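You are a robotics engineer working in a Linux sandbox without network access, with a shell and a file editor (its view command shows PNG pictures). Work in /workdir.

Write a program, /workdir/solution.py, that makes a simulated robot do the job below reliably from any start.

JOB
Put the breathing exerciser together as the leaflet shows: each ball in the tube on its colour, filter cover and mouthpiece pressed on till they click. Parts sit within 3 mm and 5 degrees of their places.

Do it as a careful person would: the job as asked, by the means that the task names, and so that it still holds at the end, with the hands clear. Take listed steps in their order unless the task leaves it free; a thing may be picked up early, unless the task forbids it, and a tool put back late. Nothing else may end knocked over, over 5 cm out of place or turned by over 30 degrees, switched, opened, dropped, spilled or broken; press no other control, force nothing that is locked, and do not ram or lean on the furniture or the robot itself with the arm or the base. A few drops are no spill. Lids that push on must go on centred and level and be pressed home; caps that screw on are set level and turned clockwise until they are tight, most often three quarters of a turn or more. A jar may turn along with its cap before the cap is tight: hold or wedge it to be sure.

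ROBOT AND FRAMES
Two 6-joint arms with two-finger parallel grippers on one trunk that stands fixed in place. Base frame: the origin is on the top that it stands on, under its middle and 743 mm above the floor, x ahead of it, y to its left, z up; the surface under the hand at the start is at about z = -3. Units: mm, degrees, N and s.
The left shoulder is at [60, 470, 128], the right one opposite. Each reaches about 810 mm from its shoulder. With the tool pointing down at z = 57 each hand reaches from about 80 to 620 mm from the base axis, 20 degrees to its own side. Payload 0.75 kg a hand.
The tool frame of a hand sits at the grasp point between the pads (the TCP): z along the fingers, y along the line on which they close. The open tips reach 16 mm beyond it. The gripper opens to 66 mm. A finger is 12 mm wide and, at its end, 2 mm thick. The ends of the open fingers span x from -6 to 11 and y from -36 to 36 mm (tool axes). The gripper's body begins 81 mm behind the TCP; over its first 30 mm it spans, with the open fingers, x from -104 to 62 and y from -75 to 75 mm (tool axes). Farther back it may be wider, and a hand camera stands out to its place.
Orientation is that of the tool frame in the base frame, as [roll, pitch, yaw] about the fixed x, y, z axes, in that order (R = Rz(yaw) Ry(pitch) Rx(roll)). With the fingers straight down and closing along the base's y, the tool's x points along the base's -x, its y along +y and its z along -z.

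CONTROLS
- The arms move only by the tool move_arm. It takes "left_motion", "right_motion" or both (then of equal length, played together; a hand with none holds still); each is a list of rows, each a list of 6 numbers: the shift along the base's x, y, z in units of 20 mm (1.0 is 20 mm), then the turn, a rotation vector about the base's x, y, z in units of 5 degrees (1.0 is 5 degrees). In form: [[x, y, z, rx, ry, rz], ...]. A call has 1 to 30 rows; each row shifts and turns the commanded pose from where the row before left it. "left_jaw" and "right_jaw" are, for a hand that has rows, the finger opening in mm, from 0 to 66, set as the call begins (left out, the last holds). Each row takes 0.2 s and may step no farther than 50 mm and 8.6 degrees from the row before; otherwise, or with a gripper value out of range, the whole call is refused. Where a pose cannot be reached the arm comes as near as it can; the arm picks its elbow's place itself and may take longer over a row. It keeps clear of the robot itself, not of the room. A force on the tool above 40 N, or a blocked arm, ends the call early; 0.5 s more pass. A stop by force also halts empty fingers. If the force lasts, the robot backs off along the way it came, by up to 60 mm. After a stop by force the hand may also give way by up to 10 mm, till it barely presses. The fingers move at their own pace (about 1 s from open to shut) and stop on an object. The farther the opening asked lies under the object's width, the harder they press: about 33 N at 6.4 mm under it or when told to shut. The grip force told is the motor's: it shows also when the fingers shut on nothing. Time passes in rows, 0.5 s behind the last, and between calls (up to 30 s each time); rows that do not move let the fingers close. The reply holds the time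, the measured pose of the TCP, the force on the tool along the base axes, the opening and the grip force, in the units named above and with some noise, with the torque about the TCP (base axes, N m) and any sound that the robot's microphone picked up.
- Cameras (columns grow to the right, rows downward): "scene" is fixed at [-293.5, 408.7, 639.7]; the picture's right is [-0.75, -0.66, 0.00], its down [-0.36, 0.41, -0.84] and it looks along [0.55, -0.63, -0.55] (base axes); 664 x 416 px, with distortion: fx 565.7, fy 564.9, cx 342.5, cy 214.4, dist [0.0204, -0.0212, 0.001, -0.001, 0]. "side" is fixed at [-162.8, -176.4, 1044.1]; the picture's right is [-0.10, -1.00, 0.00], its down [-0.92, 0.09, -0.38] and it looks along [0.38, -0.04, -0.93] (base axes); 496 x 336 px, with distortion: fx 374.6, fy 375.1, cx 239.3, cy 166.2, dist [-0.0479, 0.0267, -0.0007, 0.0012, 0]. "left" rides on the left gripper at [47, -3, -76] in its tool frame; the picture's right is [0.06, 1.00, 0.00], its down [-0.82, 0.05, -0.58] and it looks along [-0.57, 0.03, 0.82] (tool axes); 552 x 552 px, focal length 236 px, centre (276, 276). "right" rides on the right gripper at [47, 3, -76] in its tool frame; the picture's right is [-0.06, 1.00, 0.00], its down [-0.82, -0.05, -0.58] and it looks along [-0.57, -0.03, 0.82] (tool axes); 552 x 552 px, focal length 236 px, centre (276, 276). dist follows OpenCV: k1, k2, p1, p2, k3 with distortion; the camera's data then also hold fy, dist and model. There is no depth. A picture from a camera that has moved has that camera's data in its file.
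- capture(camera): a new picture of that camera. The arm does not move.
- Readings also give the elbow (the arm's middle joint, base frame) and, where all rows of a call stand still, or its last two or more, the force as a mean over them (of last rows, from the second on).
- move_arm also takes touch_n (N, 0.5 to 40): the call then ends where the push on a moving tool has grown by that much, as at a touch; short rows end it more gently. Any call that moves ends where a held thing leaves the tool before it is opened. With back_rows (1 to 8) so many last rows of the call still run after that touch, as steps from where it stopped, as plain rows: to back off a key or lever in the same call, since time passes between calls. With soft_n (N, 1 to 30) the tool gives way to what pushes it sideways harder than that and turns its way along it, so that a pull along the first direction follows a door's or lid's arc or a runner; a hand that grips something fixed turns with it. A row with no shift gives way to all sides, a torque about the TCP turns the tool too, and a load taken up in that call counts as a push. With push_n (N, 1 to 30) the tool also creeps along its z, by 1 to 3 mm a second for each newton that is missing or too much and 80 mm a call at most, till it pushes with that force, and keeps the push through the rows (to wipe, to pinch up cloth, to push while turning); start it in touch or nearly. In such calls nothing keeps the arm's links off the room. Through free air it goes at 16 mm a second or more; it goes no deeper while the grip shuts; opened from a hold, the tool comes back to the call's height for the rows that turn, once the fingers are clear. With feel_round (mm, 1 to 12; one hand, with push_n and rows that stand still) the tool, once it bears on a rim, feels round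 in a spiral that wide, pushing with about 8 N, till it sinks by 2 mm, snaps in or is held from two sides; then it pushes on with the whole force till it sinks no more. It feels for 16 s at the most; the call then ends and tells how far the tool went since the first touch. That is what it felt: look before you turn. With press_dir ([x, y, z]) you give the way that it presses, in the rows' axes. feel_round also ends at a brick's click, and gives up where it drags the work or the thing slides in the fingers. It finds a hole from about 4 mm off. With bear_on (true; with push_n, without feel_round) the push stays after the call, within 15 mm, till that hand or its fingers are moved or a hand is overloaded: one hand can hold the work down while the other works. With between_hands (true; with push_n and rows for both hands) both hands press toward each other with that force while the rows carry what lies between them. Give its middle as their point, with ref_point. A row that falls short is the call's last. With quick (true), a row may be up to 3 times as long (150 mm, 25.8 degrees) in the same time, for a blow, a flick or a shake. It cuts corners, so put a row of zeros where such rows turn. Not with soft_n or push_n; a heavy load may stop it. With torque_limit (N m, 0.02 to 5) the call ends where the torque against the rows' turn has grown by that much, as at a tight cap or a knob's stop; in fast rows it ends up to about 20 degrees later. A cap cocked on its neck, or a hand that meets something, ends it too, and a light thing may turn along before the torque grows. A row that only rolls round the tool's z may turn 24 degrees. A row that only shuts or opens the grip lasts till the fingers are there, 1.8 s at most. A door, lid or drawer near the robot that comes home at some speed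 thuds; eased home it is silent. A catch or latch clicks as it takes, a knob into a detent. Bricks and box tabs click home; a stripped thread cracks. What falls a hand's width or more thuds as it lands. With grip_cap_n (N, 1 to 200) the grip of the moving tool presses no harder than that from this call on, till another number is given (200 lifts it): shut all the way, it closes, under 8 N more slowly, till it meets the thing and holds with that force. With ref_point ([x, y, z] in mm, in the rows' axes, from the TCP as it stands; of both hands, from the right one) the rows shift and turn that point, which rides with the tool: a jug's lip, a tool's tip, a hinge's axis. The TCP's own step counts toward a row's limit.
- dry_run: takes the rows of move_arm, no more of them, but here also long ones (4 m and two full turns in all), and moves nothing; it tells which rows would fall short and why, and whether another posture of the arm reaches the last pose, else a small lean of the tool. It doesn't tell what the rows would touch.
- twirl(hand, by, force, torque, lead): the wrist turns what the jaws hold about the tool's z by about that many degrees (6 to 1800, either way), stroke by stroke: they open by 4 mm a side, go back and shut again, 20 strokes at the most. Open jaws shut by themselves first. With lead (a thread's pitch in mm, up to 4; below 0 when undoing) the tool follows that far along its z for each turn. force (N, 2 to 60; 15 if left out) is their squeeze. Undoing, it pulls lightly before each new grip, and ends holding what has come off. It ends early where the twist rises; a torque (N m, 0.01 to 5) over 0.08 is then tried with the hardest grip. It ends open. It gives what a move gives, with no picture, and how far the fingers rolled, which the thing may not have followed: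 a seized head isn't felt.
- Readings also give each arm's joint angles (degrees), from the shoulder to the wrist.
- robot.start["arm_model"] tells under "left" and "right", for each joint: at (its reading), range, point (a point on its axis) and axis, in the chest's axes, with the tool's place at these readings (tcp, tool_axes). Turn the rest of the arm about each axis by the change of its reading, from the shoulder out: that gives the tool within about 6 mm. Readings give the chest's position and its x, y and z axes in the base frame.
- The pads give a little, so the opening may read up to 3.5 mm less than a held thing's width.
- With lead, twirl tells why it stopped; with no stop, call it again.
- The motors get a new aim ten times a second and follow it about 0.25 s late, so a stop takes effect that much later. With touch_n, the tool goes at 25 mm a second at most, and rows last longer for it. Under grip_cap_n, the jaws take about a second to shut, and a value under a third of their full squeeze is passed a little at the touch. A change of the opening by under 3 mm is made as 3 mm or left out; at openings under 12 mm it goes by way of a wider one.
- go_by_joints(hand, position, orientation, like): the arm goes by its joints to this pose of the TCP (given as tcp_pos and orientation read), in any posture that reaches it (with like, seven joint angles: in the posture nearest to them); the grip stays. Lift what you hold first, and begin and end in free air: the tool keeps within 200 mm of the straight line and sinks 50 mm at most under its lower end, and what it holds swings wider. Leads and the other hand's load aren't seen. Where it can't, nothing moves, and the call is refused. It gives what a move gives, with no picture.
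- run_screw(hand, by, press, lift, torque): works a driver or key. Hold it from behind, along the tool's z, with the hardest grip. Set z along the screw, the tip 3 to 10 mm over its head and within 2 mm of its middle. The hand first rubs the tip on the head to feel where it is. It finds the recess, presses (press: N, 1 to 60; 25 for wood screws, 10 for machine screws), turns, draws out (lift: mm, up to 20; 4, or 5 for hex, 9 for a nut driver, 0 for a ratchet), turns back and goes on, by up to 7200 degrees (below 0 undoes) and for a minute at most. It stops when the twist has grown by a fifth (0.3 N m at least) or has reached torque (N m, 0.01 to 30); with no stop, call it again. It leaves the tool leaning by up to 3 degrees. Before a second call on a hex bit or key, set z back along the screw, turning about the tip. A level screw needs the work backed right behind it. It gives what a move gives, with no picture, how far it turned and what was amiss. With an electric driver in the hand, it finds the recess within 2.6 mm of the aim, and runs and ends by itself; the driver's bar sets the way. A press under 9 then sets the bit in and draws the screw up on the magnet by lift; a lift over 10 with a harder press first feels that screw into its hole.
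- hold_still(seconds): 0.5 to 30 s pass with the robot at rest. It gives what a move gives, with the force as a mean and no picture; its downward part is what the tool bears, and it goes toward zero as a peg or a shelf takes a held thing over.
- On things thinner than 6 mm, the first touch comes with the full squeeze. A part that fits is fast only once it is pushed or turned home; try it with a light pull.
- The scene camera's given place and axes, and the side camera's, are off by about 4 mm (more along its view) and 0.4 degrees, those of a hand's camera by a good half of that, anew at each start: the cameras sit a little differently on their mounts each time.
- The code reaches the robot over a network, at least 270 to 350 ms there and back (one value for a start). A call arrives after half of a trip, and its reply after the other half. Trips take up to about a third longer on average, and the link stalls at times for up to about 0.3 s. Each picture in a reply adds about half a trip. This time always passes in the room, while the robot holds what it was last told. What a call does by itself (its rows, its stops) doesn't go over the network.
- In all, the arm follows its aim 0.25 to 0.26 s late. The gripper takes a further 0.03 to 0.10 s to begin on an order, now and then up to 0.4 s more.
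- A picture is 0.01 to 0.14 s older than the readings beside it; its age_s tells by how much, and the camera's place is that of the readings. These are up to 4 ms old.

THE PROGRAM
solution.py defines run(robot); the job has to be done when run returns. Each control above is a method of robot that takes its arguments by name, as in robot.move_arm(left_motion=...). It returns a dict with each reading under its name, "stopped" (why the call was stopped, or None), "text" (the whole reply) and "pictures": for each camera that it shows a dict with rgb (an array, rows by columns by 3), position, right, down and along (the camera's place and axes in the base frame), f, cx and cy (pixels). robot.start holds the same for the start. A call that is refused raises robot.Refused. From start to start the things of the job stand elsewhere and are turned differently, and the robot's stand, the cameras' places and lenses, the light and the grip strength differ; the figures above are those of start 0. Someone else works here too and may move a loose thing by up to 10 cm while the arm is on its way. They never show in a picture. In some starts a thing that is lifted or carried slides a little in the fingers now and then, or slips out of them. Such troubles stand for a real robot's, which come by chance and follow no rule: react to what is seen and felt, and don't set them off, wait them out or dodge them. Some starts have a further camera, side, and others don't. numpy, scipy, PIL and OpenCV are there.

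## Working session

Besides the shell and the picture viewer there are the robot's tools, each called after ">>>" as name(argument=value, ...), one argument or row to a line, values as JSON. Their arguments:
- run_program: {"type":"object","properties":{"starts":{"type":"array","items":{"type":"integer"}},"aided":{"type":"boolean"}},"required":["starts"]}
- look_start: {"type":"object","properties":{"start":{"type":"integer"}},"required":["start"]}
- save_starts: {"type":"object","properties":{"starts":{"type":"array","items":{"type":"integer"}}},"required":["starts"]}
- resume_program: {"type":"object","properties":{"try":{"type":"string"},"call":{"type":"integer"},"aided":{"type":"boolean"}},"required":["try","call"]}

Start 0 reads:
t: 0.0
left_tcp_pos: [287.8, 12.1, 207.3]
left_orientation: [179.0, -0.5, 179.7]
left_wrist_force: [-0.4, 0.7, -0.4]
left_moment: [-0.03, -0.02, 0.0]
left_finger_gap: 66.0
left_grasp_force: 0.0
left_joint angles: [63.5, 35.8, 0.0, 40.6, 0.0, 104.7, 63.2]
left_elbow: [159.8, 269.9, 336.9]
right_tcp_pos: [326.8, -360.0, 301.2]
right_orientation: [-179.6, -0.5, -180.0]
right_wrist_force: [0.1, -0.2, -0.6]
right_moment: [0.02, -0.02, 0.0]
right_finger_gap: 66.0
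right_grasp_force: 0.0
right_joint angles: [22.5, -11.5, 0.0, 88.6, -0.2, 103.5, 22.4]
right_elbow: [58.9, -471.0, 434.0]
chest position: [-0.2, -0.1, 128.0]
chest axes: [[1.0, 0.0, 0.0], [0.0, 1.0, 0.0], [0.0, 0.0, 1.0]]
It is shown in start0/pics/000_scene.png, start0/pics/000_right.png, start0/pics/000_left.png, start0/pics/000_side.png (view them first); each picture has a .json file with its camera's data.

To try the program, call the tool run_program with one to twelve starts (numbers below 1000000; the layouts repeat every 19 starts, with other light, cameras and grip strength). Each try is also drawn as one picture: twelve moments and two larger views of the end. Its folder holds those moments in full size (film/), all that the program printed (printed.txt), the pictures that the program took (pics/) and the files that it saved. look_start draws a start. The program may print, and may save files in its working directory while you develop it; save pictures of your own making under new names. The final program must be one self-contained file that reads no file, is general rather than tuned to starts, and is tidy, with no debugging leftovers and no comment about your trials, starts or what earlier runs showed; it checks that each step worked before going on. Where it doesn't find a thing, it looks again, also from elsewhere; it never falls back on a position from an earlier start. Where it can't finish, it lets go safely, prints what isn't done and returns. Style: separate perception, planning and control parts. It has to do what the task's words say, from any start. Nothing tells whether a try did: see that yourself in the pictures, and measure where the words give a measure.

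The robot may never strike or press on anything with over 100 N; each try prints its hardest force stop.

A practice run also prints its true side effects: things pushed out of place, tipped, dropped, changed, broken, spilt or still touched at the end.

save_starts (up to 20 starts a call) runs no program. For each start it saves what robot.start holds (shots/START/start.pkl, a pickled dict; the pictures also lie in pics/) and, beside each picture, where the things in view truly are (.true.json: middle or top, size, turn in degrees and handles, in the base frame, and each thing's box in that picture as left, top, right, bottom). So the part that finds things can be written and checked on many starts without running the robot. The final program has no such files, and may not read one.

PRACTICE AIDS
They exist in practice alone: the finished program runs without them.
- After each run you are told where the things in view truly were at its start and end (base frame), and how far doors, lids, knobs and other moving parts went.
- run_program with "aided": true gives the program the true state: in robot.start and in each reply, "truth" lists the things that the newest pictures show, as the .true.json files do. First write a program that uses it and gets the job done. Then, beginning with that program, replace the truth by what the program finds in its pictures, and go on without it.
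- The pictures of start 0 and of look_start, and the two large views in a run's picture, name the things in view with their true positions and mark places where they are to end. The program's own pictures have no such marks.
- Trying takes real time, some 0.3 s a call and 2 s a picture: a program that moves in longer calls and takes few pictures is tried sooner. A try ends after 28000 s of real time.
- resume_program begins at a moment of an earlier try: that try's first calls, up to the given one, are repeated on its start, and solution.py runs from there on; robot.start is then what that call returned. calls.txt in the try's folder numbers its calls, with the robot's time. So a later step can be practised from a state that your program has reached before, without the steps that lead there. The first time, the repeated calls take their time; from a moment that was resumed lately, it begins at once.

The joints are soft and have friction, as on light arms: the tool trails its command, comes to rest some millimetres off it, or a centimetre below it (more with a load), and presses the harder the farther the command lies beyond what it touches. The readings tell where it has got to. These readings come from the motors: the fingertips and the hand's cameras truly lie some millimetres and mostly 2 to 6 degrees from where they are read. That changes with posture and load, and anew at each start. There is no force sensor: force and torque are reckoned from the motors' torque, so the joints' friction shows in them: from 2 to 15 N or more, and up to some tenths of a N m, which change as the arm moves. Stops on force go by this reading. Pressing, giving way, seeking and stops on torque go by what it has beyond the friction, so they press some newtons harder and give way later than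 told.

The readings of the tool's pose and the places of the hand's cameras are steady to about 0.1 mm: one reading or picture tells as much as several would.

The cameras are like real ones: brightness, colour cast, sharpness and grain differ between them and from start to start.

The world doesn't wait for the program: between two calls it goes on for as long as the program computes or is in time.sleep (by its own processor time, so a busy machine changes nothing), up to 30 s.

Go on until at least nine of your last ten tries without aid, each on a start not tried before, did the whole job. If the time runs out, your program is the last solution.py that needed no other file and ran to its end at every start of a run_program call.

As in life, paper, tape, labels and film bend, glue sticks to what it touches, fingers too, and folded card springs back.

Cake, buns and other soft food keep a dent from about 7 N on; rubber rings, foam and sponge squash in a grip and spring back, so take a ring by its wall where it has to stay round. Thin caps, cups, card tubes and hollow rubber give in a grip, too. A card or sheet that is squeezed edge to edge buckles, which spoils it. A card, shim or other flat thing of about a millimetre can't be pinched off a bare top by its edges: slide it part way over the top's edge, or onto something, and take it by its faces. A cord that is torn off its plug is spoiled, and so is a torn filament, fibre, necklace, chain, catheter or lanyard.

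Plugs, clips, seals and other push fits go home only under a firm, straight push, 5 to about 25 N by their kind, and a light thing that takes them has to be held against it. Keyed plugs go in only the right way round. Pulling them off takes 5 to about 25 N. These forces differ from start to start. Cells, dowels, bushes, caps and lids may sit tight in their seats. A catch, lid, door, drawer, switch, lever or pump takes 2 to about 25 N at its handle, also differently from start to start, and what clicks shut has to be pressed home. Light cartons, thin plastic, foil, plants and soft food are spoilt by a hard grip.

```bash
cd /workdir; ls -laR . | head -60; for f in start0/pics/*.json; do echo $f; cat $f; echo; done; nproc; free -g; python3 -V
```

```text
.:
total 16
drwxr-xr-x  4 agent agent 4096 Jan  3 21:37 .
drwxr-xr-x 22 root  root  4096 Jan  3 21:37 ..
drwxr-xr-x  2 agent agent 4096 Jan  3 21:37 pics
drwxr-xr-x  3 agent agent 4096 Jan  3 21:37 start0

./pics:
total 8
drwxr-xr-x 2 agent agent 4096 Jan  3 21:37 .
drwxr-xr-x 4 agent agent 4096 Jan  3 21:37 ..

./start0:
total 12
drwxr-xr-x 3 agent agent 4096 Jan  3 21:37 .
drwxr-xr-x 4 agent agent 4096 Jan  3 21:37 ..
drwxr-xr-x 2 agent agent 4096 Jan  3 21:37 pics

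./start0/pics:
total 1432
drwxr-xr-x 2 agent agent   4096 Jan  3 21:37 .
drwxr-xr-x 3 agent agent   4096 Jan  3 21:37 ..
-rw-r--r-- 1 agent agent    193 Jan  1  1970 000_left.json
-rw-r--r-- 1 agent agent 448724 Jan  1  1970 000_left.png
-rw-r--r-- 1 agent agent    198 Jan  1  1970 000_right.json
-rw-r--r-- 1 agent agent 376297 Jan  1  1970 000_right.png
-rw-r--r-- 1 agent agent    274 Jan  1  1970 000_scene.json
-rw-r--r-- 1 agent agent 343156 Jan  1  1970 000_scene.png
-rw-r--r-- 1 agent agent    276 Jan  1  1970 000_side.json
-rw-r--r-- 1 agent agent 266289 Jan  1  1970 000_side.png
start0/pics/000_left.json
{"position": [242.0, 8.7, 283.5], "right": [-0.0548, 0.9983, 0.0187], "down": [0.8218, 0.0345, 0.5688], "along": [0.5672, 0.0466, -0.8222], "f": 236.5, "cx": 276.0, "cy": 276.0, "age_s": 0.037}
start0/pics/000_right.json
{"position": [279.9, -356.6, 376.1], "right": [0.0591, 0.9982, -0.0062], "down": [0.8214, -0.0451, 0.5685], "along": [0.5672, -0.0387, -0.8227], "f": 236.5, "cx": 276.0, "cy": 276.0, "age_s": 0.034}
start0/pics/000_scene.json
{"position": [-293.5, 408.7, 639.7], "right": [-0.7493, -0.6622, 0.0], "down": [-0.3639, 0.4117, -0.8355], "along": [0.5533, -0.6261, -0.5494], "f": 565.7, "cx": 342.5, "cy": 214.4, "fy": 564.9, "dist": [0.0204, -0.0212, 0.001, -0.001, 0], "model": "radial", "age_s": 0.108}
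start0/pics/000_side.json
{"position": [-162.8, -176.4, 1044.1], "right": [-0.096, -0.9954, 0.0], "down": [-0.9217, 0.0889, -0.3775], "along": [0.3758, -0.0362, -0.926], "f": 374.6, "cx": 239.3, "cy": 166.2, "fy": 375.1, "dist": [-0.0479, 0.0267, -0.0007, 0.0012, 0], "model": "radial", "age_s": 0.083}
2
               total        used        free      shared  buff/cache   available
Mem:               3           0           3           0           0           3
Swap:              0           0           0
Python 3.13.15
```

View /workdir/start0/pics/000_scene.png

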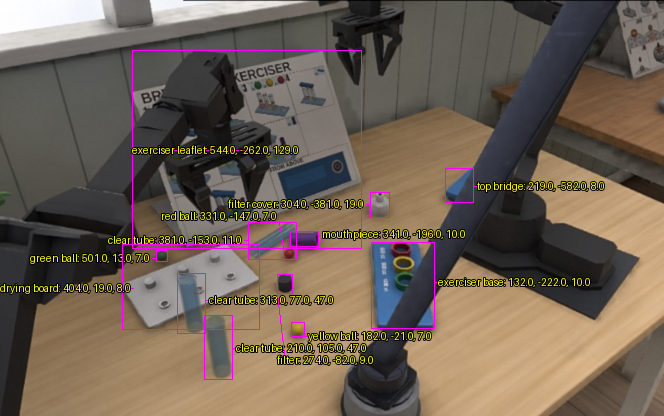

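View /workdir/start0/pics/000_right.png

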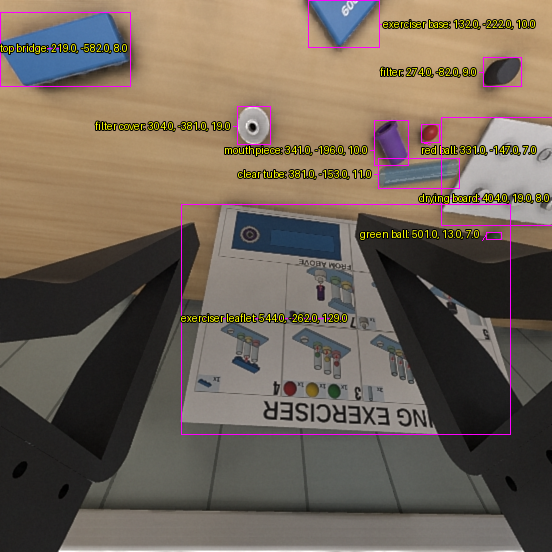

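View /workdir/start0/pics/000_left.png

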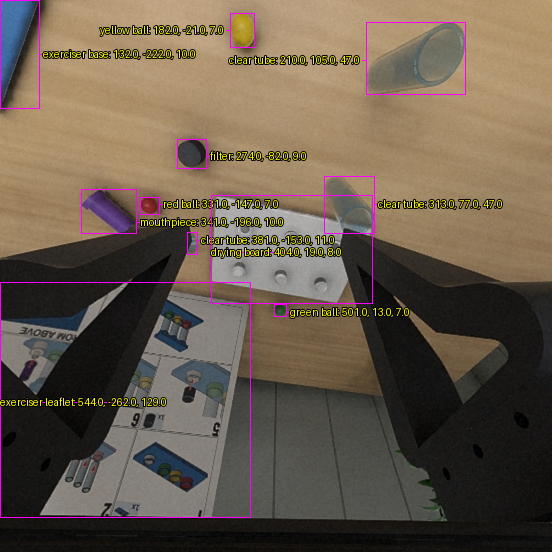

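View /workdir/start0/pics/000_side.png

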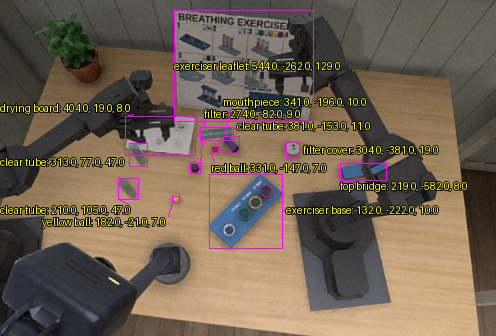

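>>> save_starts(
  starts=[0,1,2,3,4,5,6,7,8,9,10,11,12,13,14,15,16,17,18,19],
)

```text
shots/0: start.pkl, pics/000_scene.true.json, pics/000_right.true.json, pics/000_left.true.json, pics/000_side.true.json
shots/1: start.pkl, pics/000_scene.true.json, pics/000_right.true.json, pics/000_left.true.json, pics/000_side.true.json
shots/2: start.pkl, pics/000_scene.true.json, pics/000_right.true.json, pics/000_left.true.json, pics/000_side.true.json
shots/3: start.pkl, pics/000_scene.true.json, pics/000_right.true.json, pics/000_left.true.json, pics/000_side.true.json
shots/4: start.pkl, pics/000_scene.true.json, pics/000_right.true.json, pics/000_left.true.json, pics/000_side.true.json
shots/5: start.pkl, pics/000_scene.true.json, pics/000_right.true.json, pics/000_left.true.json, pics/000_side.true.json
shots/6: start.pkl, pics/000_scene.true.json, pics/000_right.true.json, pics/000_left.true.json, pics/000_side.true.json
shots/7: start.pkl, pics/000_scene.true.json, pics/000_right.true.json, pics/000_left.true.json, pics/000_side.true.json
shots/8: start.pkl, pics/000_scene.true.json, pics/000_right.true.json, pics/000_left.true.json, pics/000_side.true.json
shots/9: start.pkl, pics/000_scene.true.json, pics/000_right.true.json, pics/000_left.true.json, pics/000_side.true.json
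shots/10: start.pkl, pics/000_scene.true.json, pics/000_right.true.json, pics/000_left.true.json, pics/000_side.true.json
shots/11: start.pkl, pics/000_scene.true.json, pics/000_right.true.json, pics/000_left.true.json, pics/000_side.true.json
shots/12: start.pkl, pics/000_scene.true.json, pics/000_right.true.json, pics/000_left.true.json, pics/000_side.true.json
shots/13: start.pkl, pics/000_scene.true.json, pics/000_right.true.json, pics/000_left.true.json, pics/000_side.true.json
shots/14: start.pkl, pics/000_scene.true.json, pics/000_right.true.json, pics/000_left.true.json, pics/000_side.true.json
shots/15: start.pkl, pics/000_scene.true.json, pics/000_right.true.json, pics/000_left.true.json, pics/000_side.true.json
shots/16: start.pkl, pics/000_scene.true.json, pics/000_right.true.json, pics/000_left.true.json, pics/000_side.true.json
shots/17: start.pkl, pics/000_scene.true.json, pics/000_right.true.json, pics/000_left.true.json, pics/000_side.true.json
shots/18: start.pkl, pics/000_scene.true.json, pics/000_right.true.json, pics/000_left.true.json, pics/000_side.true.json
shots/19: start.pkl, pics/000_scene.true.json, pics/000_right.true.json, pics/000_left.true.json, pics/000_side.true.json
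```

```bash
cd /workdir; ls shots/0 shots/0/pics; cat shots/0/pics/000_side.true.json; echo; python3 -c "
import pickle
d=pickle.load(open('shots/0/start.pkl','rb'))
for k,v in d.items():
    if k=='pictures':
        for c,p in v.items(): print(c,{a:(b if a!='rgb' else b.shape) for a,b in p.items()})
    else: print(repr(k),v)
"; pip list 2>/dev/null; which gcc g++ cc clang
```

```text
shots/0:
pics
start.pkl

shots/0/pics:
000_left.json
000_left.png
000_left.true.json
000_right.json
000_right.png
000_right.true.json
000_scene.json
000_scene.png
000_scene.true.json
000_side.json
000_side.png
000_side.true.json
{"time_s": 0.0, "things": [{"name": "exerciser base", "centre": [132.0, -222.0, 10.0], "size": [220.0, 90.0, 26.0], "yaw": 131.0, "tilt": 0, "foot_top_z": [-3.0, 23.0], "box": [209, 174, 282, 248]}, {"name": "clear tube", "centre": [210.0, 105.0, 47.0], "size": [28.0, 28.0, 100.0], "yaw": -156.0, "tilt": 0, "foot_top_z": [-3.0, 97.0], "box": [118, 178, 138, 199]}, {"name": "red ball", "centre": [331.0, -147.0, 7.0], "size": [20.0, 20.0, 20.0], "yaw": -120.0, "tilt": 41, "foot_top_z": [-10.0, 23.0], "box": [211, 146, 218, 152]}, {"name": "clear tube", "centre": [381.0, -153.0, 11.0], "size": [28.0, 28.0, 100.0], "yaw": 2.0, "tilt": 90, "foot_top_z": [-9.0, 30.0], "box": [200, 127, 233, 140]}, {"name": "yellow ball", "centre": [182.0, -21.0, 7.0], "size": [20.0, 20.0, 20.0], "yaw": 43.0, "tilt": 0, "foot_top_z": [-3.0, 17.0], "box": [172, 196, 179, 202]}, {"name": "clear tube", "centre": [313.0, 77.0, 47.0], "size": [28.0, 28.0, 100.0], "yaw": -33.0, "tilt": 0, "foot_top_z": [-3.0, 97.0], "box": [129, 143, 147, 166]}, {"name": "green ball", "centre": [501.0, 13.0, 7.0], "size": [20.0, 20.0, 20.0], "yaw": -59.0, "tilt": 0, "foot_top_z": [-3.0, 17.0]}, {"name": "top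 bridge", "centre": [219.0, -582.0, 8.0], "size": [132.0, 38.0, 22.0], "yaw": -84.0, "tilt": 0, "foot_top_z": [-3.0, 19.0], "box": [340, 163, 386, 180]}, {"name": "filter", "centre": [274.0, -82.0, 9.0], "size": [24.0, 24.0, 24.0], "yaw": -135.0, "tilt": 0, "foot_top_z": [-3.0, 21.0], "box": [190, 163, 200, 173]}, {"name": "filter cover", "centre": [304.0, -381.0, 19.0], "size": [40.0, 40.0, 44.0], "yaw": 62.0, "tilt": 0, "foot_top_z": [-3.0, 41.0], "box": [286, 142, 299, 158]}, {"name": "mouthpiece", "centre": [341.0, -196.0, 10.0], "size": [29.0, 29.0, 50.0], "yaw": 35.0, "tilt": 93, "foot_top_z": [-6.0, 26.0], "box": [223, 136, 239, 153]}, {"name": "drying board", "centre": [404.0, 19.0, 8.0], "size": [200.0, 130.0, 22.0], "yaw": -102.0, "tilt": 0, "foot_top_z": [-3.0, 19.0], "box": [125, 116, 195, 155]}, {"name": "exerciser leaflet", "centre": [544.0, -262.0, 129.0], "size": [420.0, 193.0, 265.0], "yaw": -102.0, "tilt": 0, "foot_top_z": [-3.0, 262.0], "box": [174, 10, 313, 121]}]}
'stopped' None
'text' t: 0.0
left_tcp_pos: [287.8, 12.1, 207.3]
left_orientation: [179.0, -0.5, 179.7]
left_wrist_force: [-0.4, 0.7, -0.4]
left_moment: [-0.03, -0.02, 0.0]
left_finger_gap: 66.0
left_grasp_force: 0.0
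left_joint angles: [63.5, 35.8, 0.0, 40.6, 0.0, 104.7, 63.2]
left_elbow: [159.8, 269.9, 336.9]
right_tcp_pos: [326.8, -360.0, 301.2]
right_orientation: [-179.6, -0.5, -180.0]
right_wrist_force: [0.1, -0.2, -0.6]
right_moment: [0.02, -0.02, 0.0]
right_finger_gap: 66.0
right_grasp_force: 0.0
right_joint angles: [22.5, -11.5, 0.0, 88.6, -0.2, 103.5, 22.4]
right_elbow: [58.9, -471.0, 434.0]
chest position: [-0.2, -0.1, 128.0]
chest axes: [[1.0, 0.0, 0.0], [0.0, 1.0, 0.0], [0.0, 0.0, 1.0]]
't' 0.0
'left_tcp_pos' [287.8, 12.1, 207.3]
'left_orientation' [179.0, -0.5, 179.7]
'left_wrist_force' [-0.4, 0.7, -0.4]
'left_moment' [-0.03, -0.02, 0.0]
'left_finger_gap' 66.0
'left_grasp_force' 0.0
'left_joint angles' [63.5, 35.8, 0.0, 40.6, 0.0, 104.7, 63.2]
'left_elbow' [159.8, 269.9, 336.9]
'right_tcp_pos' [326.8, -360.0, 301.2]
'right_orientation' [-179.6, -0.5, -180.0]
'right_wrist_force' [0.1, -0.2, -0.6]
'right_moment' [0.02, -0.02, 0.0]
'right_finger_gap' 66.0
'right_grasp_force' 0.0
'right_joint angles' [22.5, -11.5, 0.0, 88.6, -0.2, 103.5, 22.4]
'right_elbow' [58.9, -471.0, 434.0]
'chest position' [-0.2, -0.1, 128.0]
'chest axes' [[1.0, 0.0, 0.0], [0.0, 1.0, 0.0], [0.0, 0.0, 1.0]]
scene {'position': array([-293.5,  408.7,  639.7]), 'right': array([-0.7493, -0.6622,  0.    ]), 'down': array([-0.3639,  0.4117, -0.8355]), 'along': array([ 0.5533, -0.6261, -0.5494]), 'f': 565.7, 'cx': 342.5, 'cy': 214.4, 'fy': 564.9, 'dist': array([ 0.0204, -0.0212,  0.001 , -0.001 ,  0.    ]), 'model': 'radial', 'age_s': 0.108, 'rgb': (416, 664, 3)}
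right {'position': array([ 279.9, -356.6,  376.1]), 'right': array([ 0.0591,  0.9982, -0.0062]), 'down': array([ 0.8214, -0.0451,  0.5685]), 'along': array([ 0.5672, -0.0387, -0.8227]), 'f': 236.5, 'cx': 276.0, 'cy': 276.0, 'age_s': 0.034, 'rgb': (552, 552, 3)}
left {'position': array([242. ,   8.7, 283.5]), 'right': array([-0.0548,  0.9983,  0.0187]), 'down': array([0.8218, 0.0345, 0.5688]), 'along': array([ 0.5672,  0.0466, -0.8222]), 'f': 236.5, 'cx': 276.0, 'cy': 276.0, 'age_s': 0.037, 'rgb': (552, 552, 3)}
side {'position': array([-162.8, -176.4, 1044.1]), 'right': array([-0.096 , -0.9954,  0.    ]), 'down': array([-0.9217,  0.0889, -0.3775]), 'along': array([ 0.3758, -0.0362, -0.926 ]), 'f': 374.6, 'cx': 239.3, 'cy': 166.2, 'fy': 375.1, 'dist': array([-0.0479,  0.0267, -0.0007,  0.0012,  0.    ]), 'model': 'radial', 'age_s': 0.083, 'rgb': (336, 496, 3)}
'arm_model' {'left': {'at': [63.55, 35.77, 0.0, 40.64, 0.02, 104.7, 63.23], 'range': [[-175.0, 175.0], [-104.0, 70.0], [0.0, 0.0], [2.0, 178.0], [-175.0, 175.0], [-105.0, 126.0], [-175.0, 175.0]], 'point': [[60.0, 470.0, -48.0], [60.0, 470.0, 0.0], [60.0, 470.0, 0.0], [159.6, 269.7, 208.6], [246.2, 95.7, 255.6], [289.5, 8.6, 279.1], [288.6, 10.5, 174.4]], 'axis': [[0.0, 0.0, -1.0], [0.8953, 0.4454, 0.0], [0.0, 0.0, 0.0], [0.8953, 0.4454, 0.0], [-0.433, 0.8703, -0.2349], [0.8953, 0.4454, -0.0003], [0.0089, -0.0173, 0.9998]], 'slides': [False, False, False, False, False, False, False], 'tcp': [287.8, 12.1, 79.4], 'tool_axes': [[-1.0, 0.0048, 0.0082], [0.0049, 0.9998, 0.0172], [-0.0081, 0.0173, -0.9998]]}, 'right': {'at': [22.54, -11.52, 0.0, 88.61, -0.16, 103.53, 22.42], 'range': [[-175.0, 175.0], [-104.0, 70.0], [0.0, 0.0], [2.0, 178.0], [-175.0, 175.0], [-105.0, 126.0], [-175.0, 175.0]], 'point': [[60.0, -470.0, -48.0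], [60.0, -470.0, 0.0], [60.0, -470.0, 0.0], [58.6, -470.6, 305.9], [238.6, -395.9, 350.6], [328.6, -358.5, 372.9], [327.7, -359.2, 268.2]], 'axis': [[0.0, 0.0, 1.0], [-0.3833, 0.9236, 0.0], [0.0, 0.0, 0.0], [-0.3833, 0.9236, 0.0], [0.9003, 0.3736, 0.2235], [-0.3827, 0.9239, -0.0027], [-0.0089, -0.0066, -0.9999]], 'slides': [False, False, False, False, False, False, False], 'tcp': [326.9, -359.8, 173.2], 'tool_axes': [[-1.0, -0.0006, 0.0081], [-0.0007, 1.0, -0.0066], [-0.0081, -0.0066, -0.9999]]}}which: no gcc in (/usr/local/sbin:/usr/local/bin:/usr/sbin:/usr/bin:/sbin:/bin)
which: no g++ in (/usr/local/sbin:/usr/local/bin:/usr/sbin:/usr/bin:/sbin:/bin)
which: no cc in (/usr/local/sbin:/usr/local/bin:/usr/sbin:/usr/bin:/sbin:/bin)
which: no clang in (/usr/local/sbin:/usr/local/bin:/usr/sbin:/usr/bin:/sbin:/bin)
```

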